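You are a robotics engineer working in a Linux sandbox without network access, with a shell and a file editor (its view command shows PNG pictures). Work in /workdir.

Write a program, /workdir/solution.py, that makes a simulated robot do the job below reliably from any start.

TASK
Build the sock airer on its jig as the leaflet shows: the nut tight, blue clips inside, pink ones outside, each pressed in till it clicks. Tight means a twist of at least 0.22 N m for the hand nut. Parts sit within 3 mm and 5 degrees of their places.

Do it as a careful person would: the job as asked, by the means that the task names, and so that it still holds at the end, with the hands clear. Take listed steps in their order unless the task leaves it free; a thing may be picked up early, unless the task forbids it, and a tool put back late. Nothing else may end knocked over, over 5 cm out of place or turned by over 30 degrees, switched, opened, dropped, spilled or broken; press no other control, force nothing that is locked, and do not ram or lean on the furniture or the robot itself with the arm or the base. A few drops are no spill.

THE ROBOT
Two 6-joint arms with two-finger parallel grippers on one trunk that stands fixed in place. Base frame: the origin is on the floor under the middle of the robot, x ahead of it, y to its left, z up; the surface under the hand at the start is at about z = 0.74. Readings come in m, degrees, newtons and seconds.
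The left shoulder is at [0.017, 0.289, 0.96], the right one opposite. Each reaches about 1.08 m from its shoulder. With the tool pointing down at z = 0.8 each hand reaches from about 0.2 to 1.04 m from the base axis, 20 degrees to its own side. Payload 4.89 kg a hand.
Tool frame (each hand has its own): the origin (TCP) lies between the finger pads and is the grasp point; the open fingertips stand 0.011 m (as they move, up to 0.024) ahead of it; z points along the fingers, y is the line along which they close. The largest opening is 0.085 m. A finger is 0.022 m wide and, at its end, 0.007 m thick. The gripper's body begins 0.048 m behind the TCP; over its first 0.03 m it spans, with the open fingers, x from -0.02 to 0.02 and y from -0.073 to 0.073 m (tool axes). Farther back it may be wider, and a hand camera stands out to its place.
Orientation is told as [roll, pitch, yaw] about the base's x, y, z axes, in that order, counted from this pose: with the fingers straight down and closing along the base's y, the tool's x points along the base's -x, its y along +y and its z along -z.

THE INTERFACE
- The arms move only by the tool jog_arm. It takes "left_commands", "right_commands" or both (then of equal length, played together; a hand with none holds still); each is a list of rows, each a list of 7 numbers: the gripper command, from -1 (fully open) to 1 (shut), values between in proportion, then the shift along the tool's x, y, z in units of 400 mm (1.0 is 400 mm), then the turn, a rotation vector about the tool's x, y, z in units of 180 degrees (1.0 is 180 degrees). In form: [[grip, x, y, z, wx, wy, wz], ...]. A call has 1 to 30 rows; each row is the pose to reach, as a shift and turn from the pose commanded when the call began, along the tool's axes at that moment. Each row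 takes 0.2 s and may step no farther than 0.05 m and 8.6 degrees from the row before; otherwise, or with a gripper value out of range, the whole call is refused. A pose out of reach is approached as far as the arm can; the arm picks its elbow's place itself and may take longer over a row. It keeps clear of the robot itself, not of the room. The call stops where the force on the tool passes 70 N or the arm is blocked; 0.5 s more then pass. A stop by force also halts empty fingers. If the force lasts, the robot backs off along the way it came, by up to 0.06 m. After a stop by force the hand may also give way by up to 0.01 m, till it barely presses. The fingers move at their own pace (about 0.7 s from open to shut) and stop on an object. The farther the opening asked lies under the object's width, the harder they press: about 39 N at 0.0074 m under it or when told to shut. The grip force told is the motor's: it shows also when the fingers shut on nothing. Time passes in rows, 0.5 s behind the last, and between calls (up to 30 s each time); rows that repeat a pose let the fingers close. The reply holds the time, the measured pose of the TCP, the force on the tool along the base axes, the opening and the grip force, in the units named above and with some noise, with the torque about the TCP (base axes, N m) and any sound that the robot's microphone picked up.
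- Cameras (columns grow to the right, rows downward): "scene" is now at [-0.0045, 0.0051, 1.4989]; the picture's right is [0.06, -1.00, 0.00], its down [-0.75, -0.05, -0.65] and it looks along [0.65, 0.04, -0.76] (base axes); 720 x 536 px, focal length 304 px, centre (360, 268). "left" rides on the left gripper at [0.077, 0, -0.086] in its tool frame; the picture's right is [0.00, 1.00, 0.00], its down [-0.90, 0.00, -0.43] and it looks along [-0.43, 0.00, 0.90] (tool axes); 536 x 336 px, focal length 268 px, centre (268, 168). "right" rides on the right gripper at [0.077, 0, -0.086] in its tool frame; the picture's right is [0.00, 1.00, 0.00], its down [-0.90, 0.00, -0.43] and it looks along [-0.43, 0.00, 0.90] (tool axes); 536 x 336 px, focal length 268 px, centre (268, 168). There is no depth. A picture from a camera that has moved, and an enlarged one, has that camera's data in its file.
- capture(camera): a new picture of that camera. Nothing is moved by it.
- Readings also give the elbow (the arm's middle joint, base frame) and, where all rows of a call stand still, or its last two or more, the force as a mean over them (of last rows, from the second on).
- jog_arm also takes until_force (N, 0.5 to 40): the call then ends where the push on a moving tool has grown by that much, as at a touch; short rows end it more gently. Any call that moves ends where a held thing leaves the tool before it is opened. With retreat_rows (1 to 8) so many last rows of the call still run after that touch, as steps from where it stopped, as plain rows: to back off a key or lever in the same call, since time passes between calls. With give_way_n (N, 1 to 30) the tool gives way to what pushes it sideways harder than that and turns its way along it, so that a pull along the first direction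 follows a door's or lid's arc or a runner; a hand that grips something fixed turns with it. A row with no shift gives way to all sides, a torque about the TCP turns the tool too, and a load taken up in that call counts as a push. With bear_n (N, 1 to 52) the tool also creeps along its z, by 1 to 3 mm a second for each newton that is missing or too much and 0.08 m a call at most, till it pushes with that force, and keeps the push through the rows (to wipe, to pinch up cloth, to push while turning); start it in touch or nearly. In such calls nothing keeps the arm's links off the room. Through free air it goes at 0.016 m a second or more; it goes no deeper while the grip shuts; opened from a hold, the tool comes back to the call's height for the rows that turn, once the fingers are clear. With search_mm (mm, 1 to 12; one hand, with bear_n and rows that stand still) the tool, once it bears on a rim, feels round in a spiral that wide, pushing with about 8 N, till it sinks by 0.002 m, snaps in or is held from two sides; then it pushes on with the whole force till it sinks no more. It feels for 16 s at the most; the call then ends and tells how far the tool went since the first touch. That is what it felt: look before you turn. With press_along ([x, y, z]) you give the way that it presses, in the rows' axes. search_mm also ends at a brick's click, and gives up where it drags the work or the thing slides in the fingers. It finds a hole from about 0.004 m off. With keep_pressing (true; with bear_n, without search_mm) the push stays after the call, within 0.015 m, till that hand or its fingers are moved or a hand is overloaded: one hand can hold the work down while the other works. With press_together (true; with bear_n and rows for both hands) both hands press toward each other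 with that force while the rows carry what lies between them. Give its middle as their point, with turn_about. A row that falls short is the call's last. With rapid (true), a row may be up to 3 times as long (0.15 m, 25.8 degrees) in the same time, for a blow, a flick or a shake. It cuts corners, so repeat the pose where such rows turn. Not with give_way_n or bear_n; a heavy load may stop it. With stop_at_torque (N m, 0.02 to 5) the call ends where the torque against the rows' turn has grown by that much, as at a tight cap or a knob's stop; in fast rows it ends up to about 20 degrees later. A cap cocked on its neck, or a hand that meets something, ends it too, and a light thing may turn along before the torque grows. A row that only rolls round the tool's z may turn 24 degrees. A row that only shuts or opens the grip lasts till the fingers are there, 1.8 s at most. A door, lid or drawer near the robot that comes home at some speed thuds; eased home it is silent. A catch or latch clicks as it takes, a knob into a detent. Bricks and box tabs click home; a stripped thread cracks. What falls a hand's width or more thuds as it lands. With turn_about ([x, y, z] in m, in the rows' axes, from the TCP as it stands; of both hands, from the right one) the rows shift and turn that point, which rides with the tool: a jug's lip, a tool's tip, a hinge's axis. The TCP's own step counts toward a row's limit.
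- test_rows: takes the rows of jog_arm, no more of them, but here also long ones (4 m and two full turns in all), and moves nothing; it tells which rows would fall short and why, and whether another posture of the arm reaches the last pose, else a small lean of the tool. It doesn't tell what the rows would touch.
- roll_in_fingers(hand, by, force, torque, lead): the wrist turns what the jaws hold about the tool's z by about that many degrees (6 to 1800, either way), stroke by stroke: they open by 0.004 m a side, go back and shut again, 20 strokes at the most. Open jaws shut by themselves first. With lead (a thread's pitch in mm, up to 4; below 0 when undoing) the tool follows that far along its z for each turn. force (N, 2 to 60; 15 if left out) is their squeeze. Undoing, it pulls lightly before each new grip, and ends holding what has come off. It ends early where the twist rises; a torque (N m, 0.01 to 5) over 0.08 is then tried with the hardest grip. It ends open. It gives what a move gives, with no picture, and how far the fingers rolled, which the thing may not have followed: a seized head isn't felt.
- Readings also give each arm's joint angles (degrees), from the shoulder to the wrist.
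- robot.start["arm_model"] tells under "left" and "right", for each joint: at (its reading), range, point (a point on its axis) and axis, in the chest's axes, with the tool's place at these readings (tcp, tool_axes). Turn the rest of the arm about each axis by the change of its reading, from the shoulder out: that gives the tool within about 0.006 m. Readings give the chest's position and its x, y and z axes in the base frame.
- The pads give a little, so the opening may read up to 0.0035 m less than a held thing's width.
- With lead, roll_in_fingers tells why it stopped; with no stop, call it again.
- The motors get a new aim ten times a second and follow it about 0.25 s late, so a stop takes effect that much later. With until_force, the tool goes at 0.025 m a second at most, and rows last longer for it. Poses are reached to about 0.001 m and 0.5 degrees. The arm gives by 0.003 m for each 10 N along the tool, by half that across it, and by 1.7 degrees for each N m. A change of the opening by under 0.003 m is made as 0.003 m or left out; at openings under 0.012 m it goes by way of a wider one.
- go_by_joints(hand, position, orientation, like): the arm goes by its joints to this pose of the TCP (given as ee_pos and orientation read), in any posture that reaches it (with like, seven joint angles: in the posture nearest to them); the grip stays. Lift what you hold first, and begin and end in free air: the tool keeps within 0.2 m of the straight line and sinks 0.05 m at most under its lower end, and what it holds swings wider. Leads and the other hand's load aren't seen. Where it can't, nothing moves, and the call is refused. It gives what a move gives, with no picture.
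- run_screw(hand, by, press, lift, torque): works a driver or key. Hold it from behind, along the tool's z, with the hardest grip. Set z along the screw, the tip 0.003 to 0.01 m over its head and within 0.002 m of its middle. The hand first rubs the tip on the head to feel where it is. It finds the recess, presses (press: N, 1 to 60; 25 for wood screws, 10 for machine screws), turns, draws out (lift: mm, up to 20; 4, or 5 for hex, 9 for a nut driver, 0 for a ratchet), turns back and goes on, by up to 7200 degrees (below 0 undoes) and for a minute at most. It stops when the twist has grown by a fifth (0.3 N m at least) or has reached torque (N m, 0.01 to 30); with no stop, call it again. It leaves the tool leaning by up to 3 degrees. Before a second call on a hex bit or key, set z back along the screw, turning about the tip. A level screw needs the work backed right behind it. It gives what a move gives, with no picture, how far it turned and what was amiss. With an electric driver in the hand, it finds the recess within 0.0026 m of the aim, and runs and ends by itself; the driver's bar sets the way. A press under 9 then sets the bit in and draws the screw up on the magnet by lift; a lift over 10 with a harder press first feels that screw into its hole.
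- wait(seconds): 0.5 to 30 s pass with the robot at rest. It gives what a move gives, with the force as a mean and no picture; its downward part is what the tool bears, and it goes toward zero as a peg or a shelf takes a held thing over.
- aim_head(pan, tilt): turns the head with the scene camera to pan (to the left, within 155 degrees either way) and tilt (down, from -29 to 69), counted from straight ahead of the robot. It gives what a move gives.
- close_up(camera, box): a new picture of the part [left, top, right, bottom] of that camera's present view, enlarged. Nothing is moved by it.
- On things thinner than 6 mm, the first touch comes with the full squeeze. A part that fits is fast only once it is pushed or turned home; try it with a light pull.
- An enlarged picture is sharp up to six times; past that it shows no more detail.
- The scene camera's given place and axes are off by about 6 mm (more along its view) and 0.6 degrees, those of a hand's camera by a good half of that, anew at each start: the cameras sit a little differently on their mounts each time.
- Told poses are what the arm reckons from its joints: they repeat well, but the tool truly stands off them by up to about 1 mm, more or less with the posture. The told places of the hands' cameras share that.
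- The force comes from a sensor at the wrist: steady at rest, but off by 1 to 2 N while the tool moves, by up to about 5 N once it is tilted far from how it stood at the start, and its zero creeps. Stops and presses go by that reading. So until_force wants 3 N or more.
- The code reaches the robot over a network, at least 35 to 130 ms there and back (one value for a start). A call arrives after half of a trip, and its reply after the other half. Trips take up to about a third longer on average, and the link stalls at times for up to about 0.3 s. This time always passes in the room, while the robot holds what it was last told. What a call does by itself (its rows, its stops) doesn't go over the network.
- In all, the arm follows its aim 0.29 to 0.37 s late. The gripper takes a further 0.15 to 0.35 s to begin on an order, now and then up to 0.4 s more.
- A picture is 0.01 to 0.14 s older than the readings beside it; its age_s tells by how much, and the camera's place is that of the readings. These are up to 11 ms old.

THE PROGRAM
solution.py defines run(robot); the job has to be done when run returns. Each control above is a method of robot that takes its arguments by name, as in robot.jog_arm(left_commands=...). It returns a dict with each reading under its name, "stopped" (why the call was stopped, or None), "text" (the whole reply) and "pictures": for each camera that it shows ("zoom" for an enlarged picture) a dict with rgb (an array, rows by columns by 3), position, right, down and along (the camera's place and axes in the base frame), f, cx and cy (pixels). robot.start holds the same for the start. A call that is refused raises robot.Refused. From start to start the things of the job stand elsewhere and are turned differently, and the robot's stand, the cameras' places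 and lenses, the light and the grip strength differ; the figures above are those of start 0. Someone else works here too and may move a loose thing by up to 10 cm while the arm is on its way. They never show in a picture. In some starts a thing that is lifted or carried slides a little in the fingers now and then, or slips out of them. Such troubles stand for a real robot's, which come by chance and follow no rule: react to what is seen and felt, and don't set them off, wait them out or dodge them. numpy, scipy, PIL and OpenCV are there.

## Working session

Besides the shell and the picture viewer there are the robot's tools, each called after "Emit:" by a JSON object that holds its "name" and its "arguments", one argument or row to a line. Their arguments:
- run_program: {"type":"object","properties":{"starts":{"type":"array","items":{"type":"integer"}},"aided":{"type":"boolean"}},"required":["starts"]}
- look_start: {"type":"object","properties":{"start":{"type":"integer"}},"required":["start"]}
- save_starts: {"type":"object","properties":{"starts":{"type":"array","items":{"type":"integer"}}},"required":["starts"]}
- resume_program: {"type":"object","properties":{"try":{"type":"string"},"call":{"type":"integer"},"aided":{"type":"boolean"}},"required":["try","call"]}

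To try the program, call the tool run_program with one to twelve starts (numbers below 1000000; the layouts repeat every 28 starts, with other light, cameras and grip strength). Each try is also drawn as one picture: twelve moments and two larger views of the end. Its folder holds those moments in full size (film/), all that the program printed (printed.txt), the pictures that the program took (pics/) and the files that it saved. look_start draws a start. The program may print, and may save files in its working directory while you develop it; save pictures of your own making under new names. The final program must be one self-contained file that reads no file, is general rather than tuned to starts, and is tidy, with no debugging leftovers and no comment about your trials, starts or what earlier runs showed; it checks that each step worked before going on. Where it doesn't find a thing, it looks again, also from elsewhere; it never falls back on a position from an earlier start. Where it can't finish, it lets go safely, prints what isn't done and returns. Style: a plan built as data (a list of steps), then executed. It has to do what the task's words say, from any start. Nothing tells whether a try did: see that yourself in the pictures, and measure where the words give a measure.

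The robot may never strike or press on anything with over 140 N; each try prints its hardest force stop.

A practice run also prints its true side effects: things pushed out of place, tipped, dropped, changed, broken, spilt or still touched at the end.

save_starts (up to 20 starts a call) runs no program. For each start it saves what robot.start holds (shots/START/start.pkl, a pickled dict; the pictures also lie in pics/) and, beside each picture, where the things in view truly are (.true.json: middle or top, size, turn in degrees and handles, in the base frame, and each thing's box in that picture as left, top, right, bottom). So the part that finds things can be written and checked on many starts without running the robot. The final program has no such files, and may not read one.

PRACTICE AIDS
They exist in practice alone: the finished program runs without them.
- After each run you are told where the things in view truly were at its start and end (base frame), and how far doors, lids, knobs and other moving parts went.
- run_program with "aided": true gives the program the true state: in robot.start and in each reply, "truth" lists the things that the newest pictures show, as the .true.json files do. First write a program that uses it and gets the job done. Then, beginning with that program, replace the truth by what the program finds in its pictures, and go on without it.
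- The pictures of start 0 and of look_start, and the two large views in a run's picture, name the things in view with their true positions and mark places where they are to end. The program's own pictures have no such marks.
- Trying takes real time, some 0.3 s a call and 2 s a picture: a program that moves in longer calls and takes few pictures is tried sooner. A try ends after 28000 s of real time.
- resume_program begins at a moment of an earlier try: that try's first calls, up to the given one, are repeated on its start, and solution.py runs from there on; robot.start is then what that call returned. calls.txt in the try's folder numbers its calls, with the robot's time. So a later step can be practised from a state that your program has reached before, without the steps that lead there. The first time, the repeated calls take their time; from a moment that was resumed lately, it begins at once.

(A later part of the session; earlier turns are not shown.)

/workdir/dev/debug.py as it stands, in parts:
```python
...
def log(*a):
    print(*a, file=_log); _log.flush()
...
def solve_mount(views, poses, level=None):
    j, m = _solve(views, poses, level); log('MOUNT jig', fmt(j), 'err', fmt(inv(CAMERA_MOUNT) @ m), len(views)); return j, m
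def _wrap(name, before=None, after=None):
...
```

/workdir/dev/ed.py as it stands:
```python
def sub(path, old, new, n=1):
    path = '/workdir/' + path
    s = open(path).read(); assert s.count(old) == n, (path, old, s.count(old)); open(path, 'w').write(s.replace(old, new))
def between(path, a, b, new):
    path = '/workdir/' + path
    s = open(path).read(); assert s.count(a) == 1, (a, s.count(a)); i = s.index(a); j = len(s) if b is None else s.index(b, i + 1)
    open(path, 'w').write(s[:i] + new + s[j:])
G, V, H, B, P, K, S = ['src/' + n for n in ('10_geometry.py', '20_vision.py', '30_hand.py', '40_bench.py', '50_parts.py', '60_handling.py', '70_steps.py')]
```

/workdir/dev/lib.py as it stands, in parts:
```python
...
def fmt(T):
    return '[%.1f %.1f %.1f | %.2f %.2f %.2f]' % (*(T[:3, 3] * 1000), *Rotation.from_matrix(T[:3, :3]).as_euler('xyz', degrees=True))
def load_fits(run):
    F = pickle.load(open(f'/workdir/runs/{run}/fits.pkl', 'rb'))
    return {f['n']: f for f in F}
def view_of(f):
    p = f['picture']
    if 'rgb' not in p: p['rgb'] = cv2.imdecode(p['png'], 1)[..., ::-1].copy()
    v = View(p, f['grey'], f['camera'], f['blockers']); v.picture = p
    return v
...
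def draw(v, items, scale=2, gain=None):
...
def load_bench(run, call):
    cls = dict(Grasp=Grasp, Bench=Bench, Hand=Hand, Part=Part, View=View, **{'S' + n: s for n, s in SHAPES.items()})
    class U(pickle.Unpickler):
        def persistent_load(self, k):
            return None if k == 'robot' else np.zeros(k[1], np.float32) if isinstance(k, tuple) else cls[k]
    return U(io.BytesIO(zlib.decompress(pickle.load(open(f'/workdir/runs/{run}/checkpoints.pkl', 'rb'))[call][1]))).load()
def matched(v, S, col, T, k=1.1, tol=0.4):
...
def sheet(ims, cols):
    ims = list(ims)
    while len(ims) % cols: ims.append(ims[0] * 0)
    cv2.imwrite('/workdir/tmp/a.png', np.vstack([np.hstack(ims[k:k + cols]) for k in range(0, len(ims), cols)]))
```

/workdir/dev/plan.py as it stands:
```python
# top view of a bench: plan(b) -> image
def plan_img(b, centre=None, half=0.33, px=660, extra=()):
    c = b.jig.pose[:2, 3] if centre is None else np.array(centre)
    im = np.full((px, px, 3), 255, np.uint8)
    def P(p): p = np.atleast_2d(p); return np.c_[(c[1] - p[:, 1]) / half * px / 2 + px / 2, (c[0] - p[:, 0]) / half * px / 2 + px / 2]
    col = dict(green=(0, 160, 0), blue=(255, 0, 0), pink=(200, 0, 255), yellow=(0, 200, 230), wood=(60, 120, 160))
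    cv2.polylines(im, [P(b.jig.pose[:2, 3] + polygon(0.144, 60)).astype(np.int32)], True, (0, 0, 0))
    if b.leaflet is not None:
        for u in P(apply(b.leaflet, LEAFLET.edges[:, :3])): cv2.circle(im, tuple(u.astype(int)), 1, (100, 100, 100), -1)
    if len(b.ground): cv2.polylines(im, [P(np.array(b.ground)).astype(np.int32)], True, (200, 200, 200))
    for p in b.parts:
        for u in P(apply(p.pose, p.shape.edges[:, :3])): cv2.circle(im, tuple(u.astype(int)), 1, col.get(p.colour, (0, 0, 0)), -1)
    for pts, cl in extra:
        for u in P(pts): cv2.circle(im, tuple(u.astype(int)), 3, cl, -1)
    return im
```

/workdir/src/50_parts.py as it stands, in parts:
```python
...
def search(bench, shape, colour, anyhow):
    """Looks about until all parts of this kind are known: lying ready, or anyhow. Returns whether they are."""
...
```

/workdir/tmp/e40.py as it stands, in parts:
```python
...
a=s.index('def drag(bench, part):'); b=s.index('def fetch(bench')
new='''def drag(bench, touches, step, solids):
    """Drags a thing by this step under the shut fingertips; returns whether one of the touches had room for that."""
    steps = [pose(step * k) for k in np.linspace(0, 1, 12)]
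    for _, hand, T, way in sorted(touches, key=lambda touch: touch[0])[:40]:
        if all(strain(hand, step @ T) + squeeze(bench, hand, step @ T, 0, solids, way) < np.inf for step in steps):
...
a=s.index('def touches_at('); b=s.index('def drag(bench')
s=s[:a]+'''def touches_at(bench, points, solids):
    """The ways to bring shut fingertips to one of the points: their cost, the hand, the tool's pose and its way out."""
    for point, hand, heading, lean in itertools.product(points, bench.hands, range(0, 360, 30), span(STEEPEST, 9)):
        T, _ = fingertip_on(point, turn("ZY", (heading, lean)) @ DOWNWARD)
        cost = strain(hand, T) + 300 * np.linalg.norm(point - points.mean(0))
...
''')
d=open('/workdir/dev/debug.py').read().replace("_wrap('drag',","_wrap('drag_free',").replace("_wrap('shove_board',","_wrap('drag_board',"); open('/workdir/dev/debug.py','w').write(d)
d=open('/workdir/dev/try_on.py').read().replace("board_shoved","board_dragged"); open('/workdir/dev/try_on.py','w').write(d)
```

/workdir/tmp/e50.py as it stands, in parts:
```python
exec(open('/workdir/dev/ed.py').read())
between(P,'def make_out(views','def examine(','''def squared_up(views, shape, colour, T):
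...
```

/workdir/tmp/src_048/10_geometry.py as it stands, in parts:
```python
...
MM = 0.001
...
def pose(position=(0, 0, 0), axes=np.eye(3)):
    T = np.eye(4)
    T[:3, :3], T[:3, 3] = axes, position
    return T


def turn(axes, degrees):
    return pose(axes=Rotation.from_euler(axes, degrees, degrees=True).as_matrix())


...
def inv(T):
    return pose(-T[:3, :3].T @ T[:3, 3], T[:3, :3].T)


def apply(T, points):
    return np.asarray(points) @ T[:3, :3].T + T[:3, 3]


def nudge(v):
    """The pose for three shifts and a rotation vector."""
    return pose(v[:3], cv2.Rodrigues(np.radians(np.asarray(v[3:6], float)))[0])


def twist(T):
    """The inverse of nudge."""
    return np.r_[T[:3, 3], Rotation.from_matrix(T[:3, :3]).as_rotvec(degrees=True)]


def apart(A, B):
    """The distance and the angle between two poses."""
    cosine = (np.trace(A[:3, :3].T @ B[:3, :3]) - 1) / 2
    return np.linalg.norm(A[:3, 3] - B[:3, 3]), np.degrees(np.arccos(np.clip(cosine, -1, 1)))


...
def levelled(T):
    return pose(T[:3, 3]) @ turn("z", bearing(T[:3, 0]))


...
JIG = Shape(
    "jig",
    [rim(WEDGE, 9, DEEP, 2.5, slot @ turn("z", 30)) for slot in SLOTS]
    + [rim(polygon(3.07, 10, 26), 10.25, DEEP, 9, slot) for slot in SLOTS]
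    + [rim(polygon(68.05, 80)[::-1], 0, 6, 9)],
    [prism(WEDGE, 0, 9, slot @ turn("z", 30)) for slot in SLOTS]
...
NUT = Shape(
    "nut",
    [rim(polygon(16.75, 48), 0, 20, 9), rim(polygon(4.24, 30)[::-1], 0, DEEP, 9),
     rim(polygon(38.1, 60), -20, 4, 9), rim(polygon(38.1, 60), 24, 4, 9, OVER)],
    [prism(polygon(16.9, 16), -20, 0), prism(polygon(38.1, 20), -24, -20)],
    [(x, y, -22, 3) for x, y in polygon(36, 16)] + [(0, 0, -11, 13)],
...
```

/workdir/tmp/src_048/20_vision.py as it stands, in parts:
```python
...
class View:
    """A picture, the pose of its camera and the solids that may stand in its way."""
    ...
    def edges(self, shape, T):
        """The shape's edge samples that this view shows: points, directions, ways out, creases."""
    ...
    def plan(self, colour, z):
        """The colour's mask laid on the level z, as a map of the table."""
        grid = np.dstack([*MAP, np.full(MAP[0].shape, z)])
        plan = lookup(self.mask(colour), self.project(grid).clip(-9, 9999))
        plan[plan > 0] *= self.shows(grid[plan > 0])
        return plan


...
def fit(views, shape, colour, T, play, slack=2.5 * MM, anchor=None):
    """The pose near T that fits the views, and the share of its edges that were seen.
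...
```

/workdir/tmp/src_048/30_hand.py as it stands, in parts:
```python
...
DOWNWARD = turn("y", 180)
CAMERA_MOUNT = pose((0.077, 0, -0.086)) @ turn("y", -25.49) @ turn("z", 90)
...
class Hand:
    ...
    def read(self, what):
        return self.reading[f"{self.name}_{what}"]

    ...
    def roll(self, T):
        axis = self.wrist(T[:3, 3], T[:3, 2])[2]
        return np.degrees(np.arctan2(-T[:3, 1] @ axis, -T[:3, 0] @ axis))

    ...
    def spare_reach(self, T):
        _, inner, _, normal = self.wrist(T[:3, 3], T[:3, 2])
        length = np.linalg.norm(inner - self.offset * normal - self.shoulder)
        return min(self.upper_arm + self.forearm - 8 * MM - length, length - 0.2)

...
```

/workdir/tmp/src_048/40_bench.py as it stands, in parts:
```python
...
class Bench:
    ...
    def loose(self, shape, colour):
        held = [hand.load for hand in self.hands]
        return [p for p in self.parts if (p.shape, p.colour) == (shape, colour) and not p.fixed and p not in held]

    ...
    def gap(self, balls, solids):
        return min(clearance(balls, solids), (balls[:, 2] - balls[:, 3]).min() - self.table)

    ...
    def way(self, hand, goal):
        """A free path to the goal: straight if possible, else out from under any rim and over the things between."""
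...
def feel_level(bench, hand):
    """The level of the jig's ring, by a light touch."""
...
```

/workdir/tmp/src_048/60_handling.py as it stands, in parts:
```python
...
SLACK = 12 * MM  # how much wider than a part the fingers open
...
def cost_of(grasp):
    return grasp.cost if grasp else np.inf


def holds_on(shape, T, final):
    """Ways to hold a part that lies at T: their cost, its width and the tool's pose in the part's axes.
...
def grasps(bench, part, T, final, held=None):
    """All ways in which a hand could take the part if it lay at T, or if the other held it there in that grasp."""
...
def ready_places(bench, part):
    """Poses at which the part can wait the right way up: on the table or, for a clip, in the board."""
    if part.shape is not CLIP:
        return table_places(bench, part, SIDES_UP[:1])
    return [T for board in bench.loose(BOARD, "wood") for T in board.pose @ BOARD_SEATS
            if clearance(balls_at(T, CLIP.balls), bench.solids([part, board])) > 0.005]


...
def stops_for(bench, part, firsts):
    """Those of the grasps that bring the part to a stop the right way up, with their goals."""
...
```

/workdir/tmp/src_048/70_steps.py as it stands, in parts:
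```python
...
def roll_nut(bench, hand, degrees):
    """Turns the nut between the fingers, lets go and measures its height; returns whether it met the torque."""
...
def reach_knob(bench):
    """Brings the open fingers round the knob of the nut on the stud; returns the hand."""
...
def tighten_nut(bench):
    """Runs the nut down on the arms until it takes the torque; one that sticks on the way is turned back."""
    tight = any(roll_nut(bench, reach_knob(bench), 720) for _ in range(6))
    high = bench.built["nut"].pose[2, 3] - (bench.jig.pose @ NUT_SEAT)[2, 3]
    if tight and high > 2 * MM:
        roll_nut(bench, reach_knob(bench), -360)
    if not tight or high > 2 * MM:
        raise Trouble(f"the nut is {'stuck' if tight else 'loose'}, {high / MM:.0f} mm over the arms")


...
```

View /workdir/runs/048_start96/film.png

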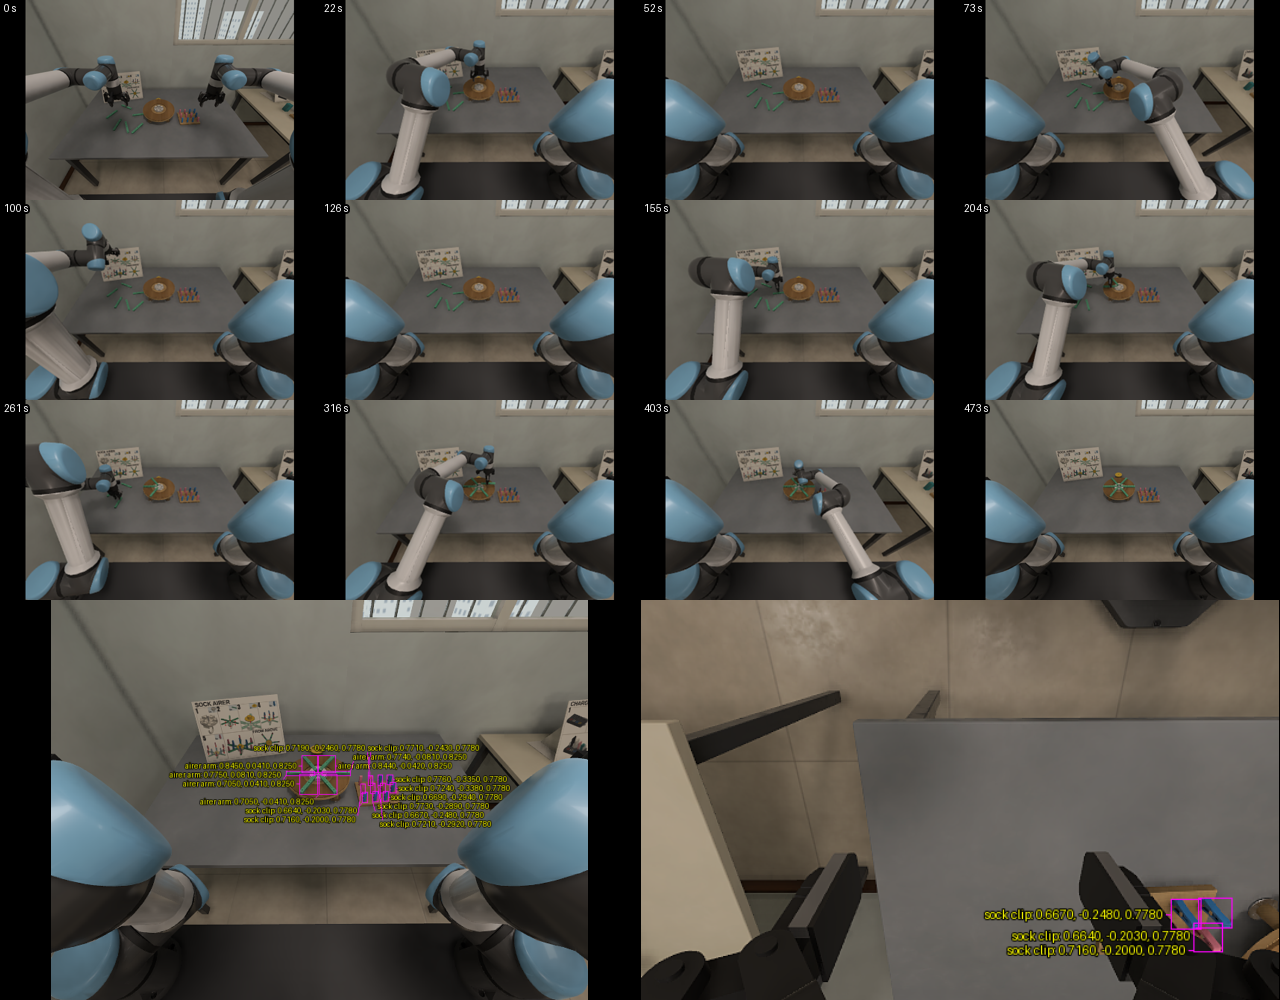

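```bash
cd /workdir && cat > tmp/t56.py <<'EOF'
import glob,re,os
for run in sorted(glob.glob('/workdir/runs/0[2-4]*_start*')):
    if int(os.path.basename(run)[:3])<29 or not os.path.exists(run+'/log.txt'): continue
    L=open(run+'/log.txt').read().split('\n')
    g=[l for l in L if l.startswith('CHOOSE') and 'nut' in l]
    if not g: continue
    tot=0; jig=None; out=None
    for i,l in enumerate(L):
        if ' jig ' in l and l.startswith('  fit'): jig=l.split('[')[1].split()[2]
        if 'CALL roll' in l:
            tot+=float(re.search(r'rolled: (\S+)',l)[1])
            if 'torque asked' in l: out=float(L[[j for j in range(i,i+9) if 'fit' in L[j]][0]].split('[')[1].split()[2])-float(jig)-36; break
    print(os.path.basename(run)[:3],'%3d'%int(run.split('start')[1]),'L%-2d'%(int(run.split('start')[1])%28),'deg %.0f high %.1f'%(tot,out or 99),re.sub(r' hold.*rolls|yellow nut at| 76\d.\d \|[^\]]*|tool \[[^|]*','',g[0][16:])[:110])
EOF
python tmp/t56.py; grep -n "^NUT = " -B3 -A10 src/10_geometry.py
```

```text
029  11 L11 deg 2159 high 1.1 cost 83 left  [994.4 -1.1] | -0.00 36.00 135.00] 152 148 spare 0.020 0.143 STAGED [480.0 0.0]
029  12 L12 deg 2174 high 0.8 cost 73 left  [972.4 38.4] | 0.00 24.00 -170.00] -154 -136 spare 0.010 0.212 STAGED [600.0 200.0]
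029  15 L15 deg 2174 high 0.5 cost 58 left  [903.7 54.3] | -0.00 -6.00 -19.37] -4 11 spare 0.025 0.170 STAGED [520.0 200.0]
029  19 L19 deg 2154 high 0.9 cost 4 left  [867.4 119.9] | 0.00 0.00 105.00] 116 115 spare 0.056 0.202
029   2 L2  deg 2175 high -0.2 cost 84 left  [1014.9 53.0] | -0.00 36.00 130.00] 144 147 spare 0.014 0.147 STAGED [640.0 280.0]
029  23 L23 deg 2177 high 0.9 cost 3 left  [704.1 182.6] | 0.00 -0.00 -68.49] -60 -61 spare 0.233 0.171
029  27 L27 deg 2187 high 0.6 cost 2 left  [770.1 65.0] | 0.00 -0.00 -138.68] -122 -119 spare 0.124 0.100
029   4 L4  deg 2177 high 1.0 cost 3 left  [761.9 27.6] | 0.00 0.00 -140.00] -120 -117 spare 0.114 0.137
029   5 L5  deg 2177 high 1.1 cost 85 right  [1010.9 -45.1] | 0.00 30.00 -140.00] -154 -158 spare 0.009 0.273 STAGED [560.0 160.0]
029   7 L7  deg 2160 high 0.6 cost 85 left  [1016.1 84.8] | 0.00 30.00 140.00] 151 164 spare 0.016 0.218 STAGED [640.0 120.0]
030  27 L27 deg 2161 high 0.6 cost 5 right  [770.1 65.0] | 0.00 -0.00 -138.68] -164 -166 spare 0.058 0.212
033  30 L2  deg 2163 high 0.2 cost 106 left  [1013.5 51.6] | 0.00 36.00 135.00] 149 151 spare 0.020 0.115 STAGED [600.0 240.0]
033  33 L5  deg 2178 high 0.6 cost 85 right  [1009.9 -45.8] | 0.00 30.00 -138.91] -153 -158 spare 0.009 0.273 STAGED [560.0 160.0]
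033  35 L7  deg 2181 high 0.6 cost 85 left  [1016.4 84.9] | -0.00 30.00 130.00] 141 130 spare 0.007 0.237 STAGED [640.0 120.0]
033  37 L9  deg 2177 high 0.7 cost 67 left  [978.5 132.7] | -0.00 -12.00 -20.01] -11 -18 spare 0.008 0.195 STAGED [560.0 160.0]
033  39 L11 deg 2182 high 0.6 cost 79 left  [993.5 -2.9] | 0.00 30.00 140.00] 157 148 spare 0.007 0.160 STAGED [480.0 0.0]
033  43 L15 deg 2152 high 0.4 cost 53 left  [904.2 55.0] | -0.00 -6.00 -20.00] -5 -21 spare 0.025 0.167 STAGED [520.0 200.0]
033  44 L16 deg 2175 high -0.4 cost 3 left  [875.1 178.8] | 0.00 0.00 141.04] 148 137 spare 0.068 0.255
033  47 L19 deg 2178 high 0.8 cost 3 left  [866.7 119.3] | -0.00 0.00 70.00] 81 86 spare 0.057 0.201
033  50 L22 deg 2176 high 0.5 cost 8 left  [797.1 -39.3] | 0.00 -0.00 -9.98] 13 -1 spare 0.049 0.170
033  55 L27 deg 2156 high 0.8 cost 2 left  [769.0 65.7] | 0.00 0.00 -138.65] -122 -119 spare 0.126 0.101
037  57 L1  deg 2175 high -0.8 cost 60 left  [973.5 149.7] | -0.00 -12.00 -8.66] -0 6 spare 0.017 0.165 STAGED [560.0 240.0]
037  69 L13 deg 2153 high -0.8 cost 51 left  [872.3 6.6] | -0.00 6.00 141.59] 160 155 spare 0.033 0.112 STAGED [480.0 240.0]
037  76 L20 deg 2166 high -0.4 cost 10 left  [912.4 119.3] | 0.00 -0.00 -135.00] -124 -134 spare 0.013 0.212
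037  77 L21 deg 2175 high -0.3 cost 2 left  [816.4 206.4] | 0.00 0.00 -141.96] -136 -131 spare 0.133 0.146
037  79 L23 deg 2180 high 0.5 cost 3 left  [704.0 182.0] | -0.00 -0.00 -68.82] -60 -60 spare 0.233 0.171
037  80 L24 deg 2185 high 0.3 cost 3 left  [887.6 210.5] | 0.00 -0.00 -70.00] -65 -70 spare 0.064 0.187
037  81 L25 deg 2180 high 0.6 cost 3 left  [837.1 61.3] | -0.00 -0.00 -71.25] -55 -64 spare 0.062 0.202
037  82 L26 deg 2178 high 0.9 cost 3 left  [803.6 145.8] | 0.00 -0.00 -140.46] -130 -122 spare 0.126 0.131
039 104 L20 deg 2182 high -0.2 cost 9 left  [910.6 120.4] | 0.00 -0.00 -135.00] -124 -133 spare 0.016 0.212
039 105 L21 deg 2158 high 0.1 cost 2 left  [816.7 206.0] | 0.00 0.00 -140.00] -134 -131 spare 0.132 0.144
039 108 L24 deg 2178 high 99.0 cost 3 left  [887.1 210.0] | 0.00 -0.00 -140.66] -135 -129 spare 0.065 0.188
039  85 L1  deg 2176 high -0.5 cost 66 left  [973.0 149.7] | -0.00 -12.00 -19.02] -11 -27 spare 0.018 0.162 STAGED [560.0 240.0]
039  88 L4  deg 2182 high 1.0 cost 2 left  [761.9 27.4] | 0.00 0.00 -158.59] -139 -147 spare 0.114 0.138
039  89 L5  deg 2178 high 1.1 cost 85 right  [1011.1 -44.5] | -0.00 30.00 -145.02] -159 -159 spare 0.011 0.215 STAGED [600.0 200.0]
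039  97 L13 deg 2154 high 0.6 cost 51 left  [871.6 5.5] | 0.00 6.00 140.00] 158 155 spare 0.033 0.112 STAGED [480.0 240.0]
039  99 L15 deg 2174 high 0.7 cost 52 left  [902.1 55.7] | -0.00 -6.00 -30.77] -16 -21 spare 0.027 0.167 STAGED [520.0 200.0]
042 114 L2  deg 2181 high -0.2 cost 99 left  [1013.5 52.3] | 0.00 36.00 134.22] 148 151 spare 0.020 0.115 STAGED [600.0 240.0]
048 101 L17 deg 2183 high 1.9 cost 9 right  [879.0 -143.8] | -0.00 0.00 140.00] 130 134 spare 0.053 0.211
048  86 L2  deg 2177 high -0.2 cost 79 left  [1012.8 51.8] | 0.00 30.00 136.85] 150 151 spare 0.007 0.132 STAGED [600.0 240.0]
048  87 L3  deg 2175 high -0.7 cost 8 left  [886.4 91.4] | -0.00 0.00 -120.00] -107 -99 spare 0.028 0.187
048  90 L6  deg 2177 high 2.6 cost 7 right  [812.4 -121.1] | -0.00 0.00 169.99] 158 163 spare 0.109 0.255
048  91 L7  deg 2181 high 0.7 cost 84 left  [1016.6 86.1] | 0.00 30.00 141.25] 153 164 spare 0.017 0.219 STAGED [640.0 120.0]
048  93 L9  deg 2179 high 0.5 cost 67 left  [978.0 132.8] | -0.00 -12.00 -11.30] -2 -18 spare 0.008 0.195 STAGED [560.0 160.0]
048  95 L11 deg 2182 high 0.4 cost 79 left  [993.5 -3.0] | -0.00 30.00 140.29] 157 148 spare 0.008 0.160 STAGED [480.0 0.0]
222-
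223-# The hand nut, taken as round. Origin: the middle of the knob's top.
224-NUT_HEIGHT, NUT_PITCH = 24 * MM, 1.25
225:NUT = Shape(
226-    "nut",
227-    [rim(polygon(16.75, 48), 0, 20, 9), rim(polygon(4.24, 30)[::-1], 0, DEEP, 9),
228-     rim(polygon(38.1, 60), -20, 4, 9), rim(polygon(38.1, 60), 24, 4, 9, OVER)],
229-    [prism(polygon(16.9, 16), -20, 0), prism(polygon(38.1, 20), -24, -20)],
230-    [(x, y, -22, 3) for x, y in polygon(36, 16)] + [(0, 0, -11, 13)],
231-    key=(0, 0, -24), handle=(33.5, 33.5, 19.5), symmetry=30)
232-
233-# A clip. Origin: the middle of its jaws' end; the stud points along -z, y is across its flat sides.
234-CLIP_HEIGHT, CLIP_STUD = 55 * MM, 8 * MM
235-CLIP_SIDES = [turn("z", yaw) @ turn("x", 90) for yaw in (0, 180)]
```

```bash
cd /workdir && grep MOUNT runs/048_start{90,101,86,87}/log.txt | cut -c10-; cat > tmp/t57.py <<'EOF'
exec(open('/workdir/dev/lib.py').read()); exec(open('/workdir/dev/plan.py').read())
b=load_bench('048_start96',157); p=b.loose(NUT,'yellow')[0]
print(fmt(p.pose), fmt(b.jig.pose), fmt(b.leaflet), b.doubt)
for final in (True,False):
    gs=sorted(grasps(b,p,p.pose,final),key=cost_of); print(final,len(gs))
    for g in gs[:8]: print('  %.0f'%g.cost,g.hand.name,fmt(g.tool@DOWNWARD),'%.3f'%g.hand.spare_reach(g.tool),g.way.round(2),'w %.1f'%(g.width/MM))
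st=sorted(stops_for(b,p,gs),key=cost_of); print([cost_of(s) for s in st])
print([T[:2,3].round(2) for T in ready_places(b,p)])
cv2.imwrite('/workdir/tmp/a.png',plan_img(b,px=600,half=0.5))
EOF
python tmp/t57.py; sed -n '/^class Shape/,/^SIDES_UP/p' src/10_geometry.py
```

```text
start90/log.txt:MOUNT jig [625.1 -100.0 817.9 | 0.00 0.00 -29.85] err [0.5 -3.0 -1.7 | 0.32 0.02 -0.09] 7
start90/log.txt:MOUNT jig [625.1 -100.0 818.0 | 0.00 0.00 -29.85] err [0.5 -2.9 -1.8 | 0.35 0.02 -0.09] 7
start90/log.txt:MOUNT jig [626.4 -100.5 817.4 | 0.00 0.00 -29.81] err [1.6 0.3 -10.4 | 0.16 -0.14 -0.06] 7
start90/log.txt:MOUNT jig [626.4 -100.5 818.2 | 0.00 0.00 -29.79] err [1.6 1.0 -11.2 | 0.23 -0.12 -0.08] 7
start101/log.txt:MOUNT jig [675.8 -100.1 818.3 | 0.00 0.00 -29.84] err [1.0 3.1 -0.5 | -0.12 -0.39 -0.20] 7
start101/log.txt:MOUNT jig [675.8 -100.1 818.0 | 0.00 0.00 -29.83] err [1.0 2.9 -0.3 | -0.15 -0.38 -0.21] 7
start101/log.txt:MOUNT jig [675.9 -100.5 817.8 | 0.00 0.00 -29.62] err [1.0 -4.4 -10.4 | 0.11 0.09 0.16] 7
start101/log.txt:MOUNT jig [675.8 -100.5 818.1 | 0.00 0.00 -29.63] err [1.1 -4.0 -10.7 | 0.15 0.08 0.16] 7
start86/log.txt:MOUNT jig [775.1 50.3 817.8 | 0.00 0.00 30.21] err [-3.0 -1.4 -2.5 | 0.31 0.06 -0.13] 7
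start86/log.txt:MOUNT jig [775.1 50.2 817.3 | 0.00 0.00 30.21] err [-3.0 -1.9 -2.0 | 0.25 0.06 -0.14] 7
start86/log.txt:MOUNT jig [774.8 49.2 816.9 | 0.00 0.00 30.22] err [0.5 -4.8 -1.5 | 0.01 -0.04 -0.03] 7
start86/log.txt:MOUNT jig [774.8 49.2 817.0 | 0.00 0.00 30.22] err [0.5 -4.7 -1.6 | 0.03 -0.04 -0.03] 7
start87/log.txt:MOUNT jig [675.1 50.3 817.7 | 0.00 0.00 -29.68] err [-2.0 -0.7 3.5 | -0.09 -0.11 0.11] 7
start87/log.txt:MOUNT jig [675.1 50.3 817.5 | 0.00 0.00 -29.68] err [-2.0 -0.9 3.7 | -0.11 -0.11 0.10] 7
start87/log.txt:MOUNT jig [674.8 50.7 817.7 | 0.00 0.00 -29.92] err [-2.9 2.5 -6.1 | -0.12 0.19 0.09] 7
start87/log.txt:MOUNT jig [674.8 50.6 818.1 | 0.00 0.00 -29.94] err [-2.9 2.9 -6.5 | -0.07 0.17 0.10] 7
[994.8 2.7 763.5 | -0.00 -0.00 10.00] [774.6 0.3 817.5 | -0.00 -0.00 29.69] [995.8 383.1 740.0 | 0.00 0.00 12.00] 0.0
True 0
False 0
[]
[array([0.6, 0.2]), array([0.6, 0.2]), array([0.6, 0.2]), array([0.6, 0.2]), array([0.6 , 0.24]), array([0.6 , 0.24]), array([0.6 , 0.24]), array([0.6 , 0.24]), array([0.64, 0.24]), array([0.64, 0.24]), array([0.64, 0.24]), array([0.64, 0.24])]
class Shape:
    """A rigid thing: edges to look for, solids that hide and obstruct, and balls that fill it."""

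    def __init__(self, name, edges, solids, balls=(), key=(0, 0, 0), handle=(0, 0, 0), grips=(0,), lean=0,
                 symmetry=360, rests=()):
        self.name, self.edges, self.solids = name, np.vstack(edges), solids
        self.points = self.edges[::3, :3]
        self.balls = np.array(balls, float).reshape(-1, 4) * MM
        self.key = np.array(key) * MM        # the point that has to meet its seat
        self.handle = np.array(handle) * MM  # the size of the block, just under its origin, by which it is held
        self.width = self.handle[1]          # between the fingers while it is built in
        self.grips = np.array(grips) * MM    # where along the handle it may be taken, the best first
        self.lean = lean                     # how far the tool may lean while it is built in
        self.symmetry = symmetry             # the least turn that leaves it the same
        self.rests = rests                   # groups of sides that may be up while it is righted, the best first

    def solids_at(self, T, margin=0.0):
        back = inv(T)
        return [planes @ back - (0, 0, 0, margin) for planes in self.solids]


DEEP = 1e6
OVER = turn("x", 180)
SIDES_UP = [np.eye(4), turn("y", 90), turn("y", -90), turn("x", 90), turn("x", -90), OVER]
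```

```bash
cd /workdir && sed -n '/^def solve_mount/,/^def measure_leaflet/p' src/40_bench.py; cat > tmp/t58.py <<'EOF'
import glob,re,os
rows=[]
for run in sorted(glob.glob('/workdir/runs/0[2-4]*_start*')):
    if int(os.path.basename(run)[:3])<33 or not os.path.exists(run+'/log.txt'): continue
    L=open(run+'/log.txt').read().split('\n')
    M=[l for l in L if l.startswith('MOUNT')]
    if len(M)<4: continue
    for i,l in enumerate(L):
        if 'CALL roll' in l and 'torque asked' in l:
            z=float(L[[j for j in range(i,i+9) if 'fit' in L[j]][0]].split('[')[1].split()[2]); left="'left'" in l
            rows.append((float(M[1 if left else 3].split('err [')[1].split()[2]),'L' if left else 'R',z)); break
print(' '.join('%.1f%s:%.1f'%r for r in sorted(rows)))
EOF
python tmp/t58.py
```

```text
def solve_mount(views, poses, level=None):
    """The jig's pose and the camera's error that agree best with several views of the hub."""
    play = np.array([20 * MM] * 3 + [0.2, 0.2, 10] + [5 * MM] * 3 + [0.5] * 3)
    anchor, x = levelled(poses[0]), np.zeros(12)
    if level is not None:
        anchor[2, 3], play[2] = level, 0.01 * MM
    matches = [view.match(JIG, None, T, 0.5 * MM) for view, T in zip(views, poses)]

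    def misses(v):
        jig, error = anchor @ nudge((v * play)[:6]), nudge((v * play)[6:])
        return np.concatenate([view.misses(m, jig, view.told @ error) for view, m in zip(views, matches)])

    for soft in (20, 3, 1):
        x = least_squares(lambda v: np.r_[softened(misses(v), soft), 5 * v], x, method="lm").x
    if np.median(np.abs(misses(x))) > 1.0:
        raise Trouble("the views of the hub disagree")
    return levelled(anchor @ nudge((x * play)[:6])), CAMERA_MOUNT @ nudge((x * play)[6:])


def feel_level(bench, hand):
    """The level of the jig's ring, by a light touch."""
    middle = bench.jig.pose[:3, 3]
    place = middle + 0.105 * unit((hand.shoulder - middle) * (1, 1, 0))
    hand.grip(0.02)
    bench.go(hand, hand.posed(place + UP * (FINGERTIP + 0.009), -UP, hand.roll(hand.pose)))
    touched = hand.feel(-UP * 0.018, 4, 0.8 * MM)
    hand.pause()
    level = hand.pose[2, 3] - FINGERTIP
    hand.move(raised(hand.pose, 0.04))
    if not touched:
        raise Trouble("the jig is not where it was seen")
    return level


def calibrate(bench, side):
    """Measures the hub from several sides, and with it how the hand's camera sits."""
    hand = next(hand for hand in bench.hands if hand.name == side)
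    hand.grip(FULL_OPENING)
    jig, views, poses = bench.jig.pose, [], []
    outward = bearing(jig[:3, 3] - hand.shoulder)
    for roll, tilt, swing in ((0, 20, 0), (-70, 25, 80), (-150, 0, 0), (-70, 25, -60),
                              (70, 25, -80), (150, 0, 0), (70, 25, 60)):
        points = apply(jig, JIG.points)
        bench.go(hand, bench.viewpoint(hand, points, 0.19, roll, leaning(tilt, outward + swing)))
        view = hand.snap(points, 0.02 if views else 0.05)
        guess = jig
        if not views:
            middle = spot_jig(view, jig[2, 3])
            guess = jig if middle is None else pose(middle, jig[:3, :3])
            guess = view.best_of(JIG, None, spread(guess, span(6, 2), span(6, 2), yaws=span(30, 4)), 2 * MM)
        guess = view.best_of(JIG, None, spread(guess, span(18, 1.5), span(18, 1.5)), 2 * MM)
        T, seen = fit([view], JIG, None, guess, (20, 20, 10, 1, 1, 5), 3 * MM)
        if seen > 0.6:
            jig = jig if views else T
            views.append(view)
            poses.append(T)
    if len(views) < 5:
        raise Trouble(f"the {side} camera does not make out the hub")
    bench.jig.pose, hand.mount = solve_mount(views, poses)
    bench.jig.pose, hand.mount = solve_mount(views, poses, feel_level(bench, hand))
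    bench.home, bench.table = bench.jig.pose, bench.jig.pose[2, 3] - JIG_HEIGHT


def measure_leaflet(bench):
-11.2R:856.8 -10.7R:856.0 -9.0R:853.5 -8.6R:853.3 -7.6R:854.9 -5.1L:853.0 -4.4L:853.3 -3.7L:853.6 -3.1L:853.5 -3.1R:854.2 -2.8R:854.1 -2.7L:853.3 -2.6L:853.7 -2.6R:854.0 -2.0L:852.8 -1.9L:853.1 -1.8L:853.4 -1.8R:853.8 -1.6R:854.5 -1.6R:855.1 -0.4L:853.3 -0.3R:854.0 0.3L:852.8 0.5R:854.5 0.7R:853.4 2.0L:853.2 2.2L:853.5 2.3R:854.2 2.5R:854.1 3.7L:853.4 3.9R:853.2 4.0R:854.1 5.8L:853.4 7.1R:854.5
```

```bash
cd /workdir && cat > tmp/t59.py <<'EOF'
exec(open('/workdir/dev/lib.py').read())
for run in ('048_start90','048_start101','048_start87','048_start86'):
    F=load_fits(run); ck=pickle.load(open(f'/workdir/runs/{run}/checkpoints.pkl','rb')); b=load_bench(run,sorted(ck)[5])
    out={'left':[],'right':[]}
    for n,f in F.items():
        if f['shape']!='jig' or n<15: continue
        v=view_of(f); T,seen=fit([v],JIG,None,f['R'],(20,20,20,.1,.1,5),1.5*MM)
        if seen<.6: continue
        e=inv(v.told)@v.camera; h=min(b.hands,key=lambda h:apart(inv(CAMERA_MOUNT)@h.mount,e)[0])
        out[h.name].append('%.0f:%.1f(%d)'%(1000*np.linalg.norm(v.camera[:3,3]-T[:3,3]),1000*(T[2,3]-b.home[2,3]),len(v.edges(JIG,T)[0])))
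    print(run,out)
EOF
python tmp/t59.py
```

```text
048_start90 {'left': ['148:-0.3(115)', '147:-0.4(153)', '148:-0.3(130)', '147:-0.3(111)', '149:-0.1(80)'], 'right': ['155:3.0(132)', '188:2.2(55)']}
048_start101 {'left': ['147:-0.4(104)', '148:-0.2(81)'], 'right': ['154:1.8(195)', '152:1.9(171)', '152:2.3(150)', '152:2.3(144)', '189:1.9(48)', '471:0.9(65)', '471:1.6(73)', '471:1.0(62)', '470:1.5(70)', '471:1.7(63)', '471:1.6(67)', '471:1.3(71)']}
048_start87 {'left': ['144:-1.0(169)', '144:-1.0(139)', '143:-1.0(122)', '179:-1.2(85)', '145:-0.6(103)', '178:-0.8(54)', '177:-0.9(48)', '471:0.4(64)', '473:-1.7(74)', '473:-0.9(68)', '473:-1.8(73)', '473:-1.7(69)'], 'right': []}
048_start86 {'left': ['150:-0.2(231)', '148:0.0(154)', '148:-0.0(128)', '147:0.0(127)', '149:-0.2(127)', '147:-0.2(77)', '183:0.6(48)', '471:-0.4(74)', '467:5.0(72)', '471:-0.3(75)', '470:0.2(76)', '471:-0.3(73)'], 'right': []}
```

```bash
cd /workdir && cat > tmp/t60.py <<'EOF'
import os; os.environ['OMP_NUM_THREADS']='1'; os.environ['OPENBLAS_NUM_THREADS']='1'
exec(open('/workdir/dev/lib.py').read())
import sys
for run in sys.argv[1:]:
    F=load_fits(run); ck=pickle.load(open(f'/workdir/runs/{run}/checkpoints.pkl','rb')); b=load_bench(run,sorted(ck)[5])
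    cal=[f for n,f in F.items() if f['shape']=='jig' and tuple(f['play'])==(20,20,10,1,1,5)]
    for h,fs in zip(b.hands,(cal[:7],cal[7:14])):
        e=inv(CAMERA_MOUNT)@h.mount; print(run,h.name,fmt(e))
        P=[]
        for f in fs:
            v=view_of(f); T=v.told@e@inv(v.camera)@f['R']; P.append((T[:3,3]-b.home[:3,3])*1000)
        print('   ',' '.join('(%.1f %.1f %.1f)'%tuple(p) for p in P))
EOF
python tmp/t60.py 048_start90 048_start101 048_start87 048_start86; for r in runs/048_start* runs/039_start*; do awk '/CHECKPOINT.*start the nut/{n=1} n&&/^ENGAGE/{print $5; exit}' $r/log.txt; done | tr '\n' ' '
```

```text
048_start90 left [0.5 -2.9 -1.8 | 0.35 0.02 -0.09]
    (-1.3 0.7 -0.2) (-1.4 0.3 -0.0) (-1.2 0.6 0.2) (-1.4 0.5 -0.4) (-1.3 0.7 -0.1) (-1.2 0.4 -0.1) (-1.4 0.5 0.0)
048_start90 right [1.6 1.0 -11.2 | 0.23 -0.12 -0.08]
    (0.0 -0.1 0.5) (0.1 -0.2 -0.2) (0.2 0.0 0.1) (-0.3 0.3 0.0) (-0.3 0.3 0.2) (0.2 0.2 0.5) (-0.1 -0.5 0.3)
048_start101 left [1.0 2.9 -0.3 | -0.15 -0.38 -0.21]
    (-0.1 0.3 0.0) (0.0 0.5 0.1) (0.2 0.2 -0.1) (-0.2 0.5 0.0) (-0.2 0.3 -0.4) (-0.1 0.5 -0.3) (-0.2 0.6 0.2)
048_start101 right [1.1 -4.0 -10.7 | 0.15 0.08 0.16]
    (-0.1 -0.0 0.1) (0.2 -0.1 -0.1) (0.0 0.1 0.2) (-0.2 0.2 0.1) (-0.1 0.2 0.3) (0.1 -0.1 0.1) (0.1 -0.0 0.0)
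048_start87 left [-2.0 -0.9 3.7 | -0.11 -0.11 0.10]
    (0.4 -0.3 -0.6) (0.3 -0.4 -0.4) (0.4 -0.3 -0.4) (0.2 -0.4 -0.7) (0.1 -0.4 -0.7) (0.4 -0.3 -0.7) (0.3 -0.4 -0.3)
048_start87 right [-2.9 2.9 -6.5 | -0.07 0.17 0.10]
    (0.1 -0.1 -0.0) (0.3 -0.1 0.0) (0.1 0.1 0.2) (-0.2 0.1 -0.0) (-0.1 0.0 -0.1) (-0.1 0.0 0.3) (0.0 -0.2 0.1)
048_start86 left [-3.0 -1.9 -2.0 | 0.25 0.06 -0.14]
    (0.8 1.0 0.1) (0.4 1.4 0.4) (0.4 1.1 0.5) (0.2 0.8 0.2) (0.2 0.8 0.2) (0.3 1.0 0.3) (0.4 1.1 0.2)
048_start86 right [0.5 -4.7 -1.6 | 0.03 -0.04 -0.03]
    (0.0 -0.1 0.0) (0.1 -0.0 -0.1) (-0.0 0.1 0.0) (-0.0 -0.0 -0.1) (-0.1 0.2 0.4) (0.1 -0.1 0.2) (-0.0 -0.1 0.1)
9.8 7.9 7.0 10.2 8.6 7.4 8.4 7.8 8.0 7.9 7.3 7.6 8.7 8.3 6.0 
```

```bash
cd /workdir && cat > tmp/t61.py <<'EOF'
exec(open('/workdir/dev/lib.py').read())
ims=[]
for run in ('048_start90','048_start101'):
    F=load_fits(run); ck=pickle.load(open(f'/workdir/runs/{run}/checkpoints.pkl','rb')); b=load_bench(run,sorted(ck)[5])
    print(run,[fmt(inv(CAMERA_MOUNT)@h.mount) for h in b.hands])
    for n,f in F.items():
        if f['shape']!='jig' or n<8: continue
        v=view_of(f); T,seen=fit([v],JIG,None,f['R'],(20,20,20,.1,.1,5),1.5*MM)
        d=np.linalg.norm(v.camera[:3,3]-T[:3,3])
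        if d>.3: continue
        p=apply(inv(v.camera),T[:3,3])
        print(n,fmt(inv(v.told)@v.camera),'d %.0f dz %.1f f %.0f'%(1000*d,1000*(T[2,3]-b.home[2,3]),v.f),'at',(p[:2]/p[2]).round(2),'%.2f'%seen)
EOF
python tmp/t61.py
```

```text
048_start90 ['[0.5 -2.9 -1.8 | 0.35 0.02 -0.09]', '[1.6 1.0 -11.2 | 0.23 -0.12 -0.08]']
8 [0.7 -0.5 -2.9 | 0.06 -0.13 -0.08] d 204 dz -6.1 f 398 at [-0.01 -0.23] 0.99
9 [-0.2 -0.6 -2.8 | -0.05 -0.08 0.00] d 200 dz -8.9 f 390 at [-0.03 -0.22] 0.95
10 [-0.3 -0.2 -2.6 | -0.12 0.07 0.05] d 200 dz -7.8 f 421 at [-0.02 -0.19] 0.92
11 [-0.2 0.1 -2.8 | -0.07 0.01 -0.07] d 196 dz -5.5 f 481 at [-0.03 -0.23] 0.94
12 [0.2 -0.1 -2.8 | 0.05 -0.01 -0.09] d 197 dz -7.9 f 390 at [ 0.02 -0.21] 0.94
13 [0.1 0.4 -2.4 | 0.04 0.08 0.02] d 200 dz -7.5 f 424 at [ 0.   -0.19] 0.94
14 [0.1 0.3 -2.4 | 0.07 -0.03 0.01] d 198 dz -5.6 f 481 at [ 0.02 -0.23] 0.94
67 [0.4 -3.1 -1.4 | 0.25 -0.06 -0.14] d 148 dz -0.3 f 268 at [-0.01 -0.55] 0.96
74 [0.4 -3.0 -1.5 | 0.36 -0.07 -0.12] d 147 dz -0.4 f 268 at [ 0.  -0.4] 0.93
81 [0.2 -3.4 -1.9 | 0.39 0.05 -0.14] d 148 dz -0.3 f 268 at [-0.01 -0.41] 0.95
88 [1.7 1.2 -13.8 | 0.31 -0.08 -0.05] d 155 dz 3.0 f 268 at [-0.01 -0.43] 0.90
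95 [0.3 -3.3 -1.8 | 0.33 0.13 0.01] d 147 dz -0.3 f 268 at [-0.02 -0.41] 0.95
102 [0.4 -3.2 -1.8 | 0.27 0.02 -0.05] d 149 dz -0.1 f 268 at [-0.01 -0.41] 1.00
107 [1.4 1.2 -13.9 | 0.25 -0.01 -0.02] d 188 dz 2.2 f 425 at [-0.01 -0.01] 0.93
048_start101 ['[1.0 2.9 -0.3 | -0.15 -0.38 -0.21]', '[1.1 -4.0 -10.7 | 0.15 0.08 0.16]']
8 [0.4 -0.1 -2.3 | 0.11 -0.05 -0.07] d 203 dz -3.1 f 395 at [-0.01 -0.2 ] 0.98
9 [-0.3 -0.5 -2.0 | -0.05 -0.03 -0.03] d 201 dz -8.9 f 388 at [-0.06 -0.2 ] 0.94
10 [0.0 0.3 -1.6 | 0.00 -0.05 0.03] d 203 dz -6.1 f 423 at [-0.03 -0.16] 0.93
11 [-0.2 0.1 -2.3 | 0.03 0.03 -0.08] d 197 dz -2.1 f 482 at [-0.05 -0.22] 0.93
12 [0.2 0.0 -2.4 | 0.03 0.08 -0.07] d 199 dz -7.2 f 392 at [ 0.04 -0.19] 0.92
13 [-0.3 0.5 -2.0 | 0.01 -0.01 -0.05] d 204 dz -5.8 f 421 at [ 0.01 -0.15] 0.97
14 [0.4 0.1 -2.0 | 0.02 -0.02 0.00] d 199 dz -2.2 f 482 at [ 0.03 -0.21] 0.95
47 [1.0 -4.2 -12.8 | 0.15 0.02 0.17] d 154 dz 1.8 f 268 at [-0.01 -0.39] 0.97
54 [1.3 -4.3 -13.0 | 0.17 0.10 0.13] d 152 dz 1.9 f 268 at [-0.01 -0.38] 0.91
61 [1.2 -3.9 -13.0 | 0.13 0.14 0.23] d 152 dz 2.3 f 268 at [-0.01 -0.39] 0.92
68 [1.1 -3.3 -12.8 | 0.15 0.12 0.15] d 152 dz 2.3 f 268 at [-0.01 -0.38] 0.95
75 [0.9 2.6 0.1 | -0.25 -0.36 -0.23] d 147 dz -0.4 f 268 at [-0.   -0.47] 0.95
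90 [1.0 2.8 -0.1 | -0.15 -0.48 -0.21] d 148 dz -0.2 f 268 at [-0.01 -0.47] 1.00
95 [1.3 -3.5 -12.4 | 0.15 0.16 0.22] d 189 dz 1.9 f 420 at [-0.01  0.02] 0.98
```

```bash
cd /workdir && cat > tmp/e51.py <<'EOF'
exec(open('/workdir/dev/ed.py').read())
sub(B,'''    """The jig's pose and the camera's error that agree best with several views of the hub."""''','''    """The jig's pose, and the correction to the camera's mount, that agree best with several views of the hub."""''')
sub(B,'''    return levelled(anchor @ nudge((x * play)[:6])), CAMERA_MOUNT @ nudge((x * play)[6:])''','''    told = nudge(np.mean([twist(inv(view.camera) @ view.told) for view in views], 0))
    return levelled(anchor @ nudge((x * play)[:6])), told @ nudge((x * play)[6:])''')
sub(B,'''    bench.jig.pose, hand.mount = solve_mount(views, poses)
    bench.jig.pose, hand.mount = solve_mount(views, poses, feel_level(bench, hand))
''','''    bench.jig.pose, _ = solve_mount(views, poses)
    bench.jig.pose, correction = solve_mount(views, poses, feel_level(bench, hand))
    hand.mount = hand.mount @ correction
''')
sub('dev/debug.py',"fmt(inv(CAMERA_MOUNT) @ m)","fmt(m)")
sub(S,'''    if tight and high > 2 * MM:
        roll_nut(bench, reach_knob(bench), -360)
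    if not tight or high > 2 * MM:
''','''    if tight and high > 4 * MM:
        roll_nut(bench, reach_knob(bench), -360)
    if not tight or high > 4 * MM:
''')
EOF
python tmp/e51.py; cat > tmp/t62.py <<'EOF'
exec(open('/workdir/dev/lib.py').read())
X=[]
for f in sorted(glob.glob('/workdir/shots/*/start.pkl')):
    s=pickle.load(open(f,'rb'))
    for n in ('left','right'):
        T=pose(s[n+'_ee_pos'])@turn('xyz',s[n+'_orientation'])@DOWNWARD; v=View(s['pictures'][n],0)
        X.append(np.r_[twist(inv(T@CAMERA_MOUNT)@v.told)*[1000,1000,1000,1,1,1],v.f])
X=np.array(X); print(len(X),X.std(0),X.min(0),X.max(0))
EOF
python tmp/t62.py; cat > tmp/t63.py <<'EOF'
exec(open('/workdir/dev/lib.py').read()); exec(open('/workdir/dev/plan.py').read())
b=load_bench('048_start96',157); p=b.loose(NUT,'yellow')[0]
solids=b.solids([p]); R=[]
for (cost,width,G),h in itertools.product(holds_on(NUT,p.pose,False),b.hands):
    T=p.pose@G
    if h.spare_reach(T)>0:
        body=h.body(T,width+SLACK); gaps=[b.gap(x[None],solids) for x in body]
        R.append((min(gaps)*1000,int(np.argmin(gaps)),h.name,fmt(T@DOWNWARD),'%.3f %.0f'%(h.spare_reach(T),h.roll(T)),'w%.0f'%(width*1000)))
for r in sorted(R,reverse=True)[:14]: print(r)
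print([h.shoulder for h in b.hands])
EOF
python tmp/t63.py
```

```text
56 [0.25  0.419 0.42  0.058 0.045 0.052 0.   ] [ -0.4    -1.595  -0.447  -0.173  -0.122  -0.091 267.8  ] [  0.7     0.71    0.886   0.09    0.115   0.111 267.8  ]
(np.float64(-4.362428669727584), 18, 'left', '[988.9 9.8 772.7 | 0.00 -30.00 -50.00]', '0.001 -34', 'w34')
(np.float64(-4.362428669727584), 8, 'left', '[988.9 9.8 772.7 | -0.00 30.00 130.00]', '0.001 146', 'w34')
(np.float64(-4.8137572722077655), 23, 'right', '[985.7 1.1 772.7 | 0.00 30.00 -170.00]', '0.005 173', 'w34')
(np.float64(-4.813854755239523), 23, 'left', '[986.2 5.9 772.7 | 0.00 30.00 160.00]', '0.011 177', 'w34')
(np.float64(-9.200522862695554), 18, 'left', '[987.9 11.0 772.3 | 0.00 -36.00 -50.00]', '0.017 -33', 'w34')
(np.float64(-9.200522862695554), 8, 'left', '[987.9 11.0 772.3 | -0.00 36.00 130.00]', '0.017 147', 'w34')
(np.float64(-10.291123147779608), 23, 'right', '[987.8 -3.2 772.7 | 0.00 30.00 -140.00]', '0.006 -157', 'w34')
(np.float64(-12.862664806192674), 18, 'right', '[990.1 -10.2 770.6 | 0.00 48.00 -110.00]', '0.004 -127', 'w34')
(np.float64(-12.862664806192674), 8, 'right', '[990.1 -10.2 770.6 | -0.00 -48.00 70.00]', '0.004 53', 'w34')
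(np.float64(-13.101559240516796), 21, 'right', '[982.7 0.6 771.6 | -0.00 -42.00 10.00]', '0.033 -6', 'w34')
(np.float64(-13.328678877349104), 18, 'right', '[989.7 -11.4 769.3 | 0.00 54.00 -110.00]', '0.007 -130', 'w34')
(np.float64(-13.328678877349104), 8, 'right', '[989.7 -11.4 769.3 | -0.00 -54.00 70.00]', '0.007 50', 'w34')
(np.float64(-13.819744032904882), 28, 'left', '[982.7 0.6 771.6 | -0.00 -42.00 10.00]', '0.011 25', 'w34')
(np.float64(-13.861394939651353), 18, 'left', '[983.2 6.9 771.6 | -0.00 -42.00 -20.00]', '0.040 -3', 'w34')
[array([0.06, 0.42, 0.96]), array([ 0.06, -0.42,  0.96])]
```

```bash
cd /workdir && cat > tmp/t64.py <<'EOF'
exec(open('/workdir/dev/lib.py').read())
F=load_fits('048_start96')
sheet([draw(view_of(F[n]),[(NUT,F[n]['R'],(0,0,255))],0.8) for n in (16,32,84,85,86,87)],3)
EOF
python tmp/t64.py; awk '/CHECKPOINT.*start the nut/{n++} n==1' runs/048_start96/log.txt | cut -c1-200 | sed -n 17,40p
```

```text
TAKE_STOCK -> pc6 bc6 yn0 ga0 wb1
EXAMINE yellow [1049.68    9.65  747.5 ]
    t422.0 r 32  [0.3607, -0.5997, 1.0799] [-0.2, 0.0, -0.1] F [0.6, -0.5, -0.5] w 0.0851 0.0 
    t427.4 l 23  [0.9757, 0.0251, 0.8999] [22.6, -20.2, -73.0] F [1.9, -1.0, 0.5] w 0.0283 0.3 
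    t429.4 l 2  [0.9758, 0.0252, 0.8999] [22.7, -20.2, -73.1] F [1.9, -1.1, 0.4] w 0.0851 0.0 
    t431.0 l 3  [0.9582, -0.0078, 0.8905] [32.8, -12.4, -71.5] F [3.1, -1.1, 0.9] w 0.0851 0.1 
    t434.8 l 14  [0.932, -0.0269, 0.8655] [-0.8, 40.0, -163.7] F [4.1, -1.4, 0.4] w 0.0851 0.1 
    t437.6 l 8  [0.9823, 0.0995, 0.875] [39.7, 5.9, -159.3] F [0.7, -0.9, -0.6] w 0.0851 0.1 
    t438.9 l 2  [0.982, 0.1018, 0.874] [39.1, 8.9, -163.6] F [0.4, -1.0, -0.6] w 0.0851 0.0 
CARVE -> 6591
MAKE_OUT nut 6591 [1044.6 5.7 762.6 | -175.55 29.72 -41.04] -> [1045.4 5.4 740.2 | 179.79 0.02 52.46] seen 1.00
  fit 85 nut yellow [1045.4 5.4 740.2 | 179.79 0.02 52.46] seen 1.00 of 56 f 493
  fit 86 nut yellow [1045.4 5.4 740.2 | 179.79 0.02 52.46] seen 1.00 of 55 f 468
  fit 87 nut yellow [1045.4 5.4 740.2 | 179.79 0.02 52.46] seen 1.00 of 36 f 488
  fit 88 nut yellow [1045.4 5.4 740.2 | 179.79 0.02 52.46] seen 1.00 of 50 f 434
  fit 89 nut yellow [1045.4 5.4 740.2 | 179.79 0.02 52.46] seen 1.00 of 47 f 434
CHOOSE_GRASP -> None
CHOOSE_GRASP -> None
DRAG_FREE [1045.4 5.4 740.2 | 179.79 0.02 52.46]
DRAG_FREE -> False [1045.4 5.4 740.2 | 179.79 0.02 52.46]
TROUBLE no hand can take the yellow nut to its place
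```

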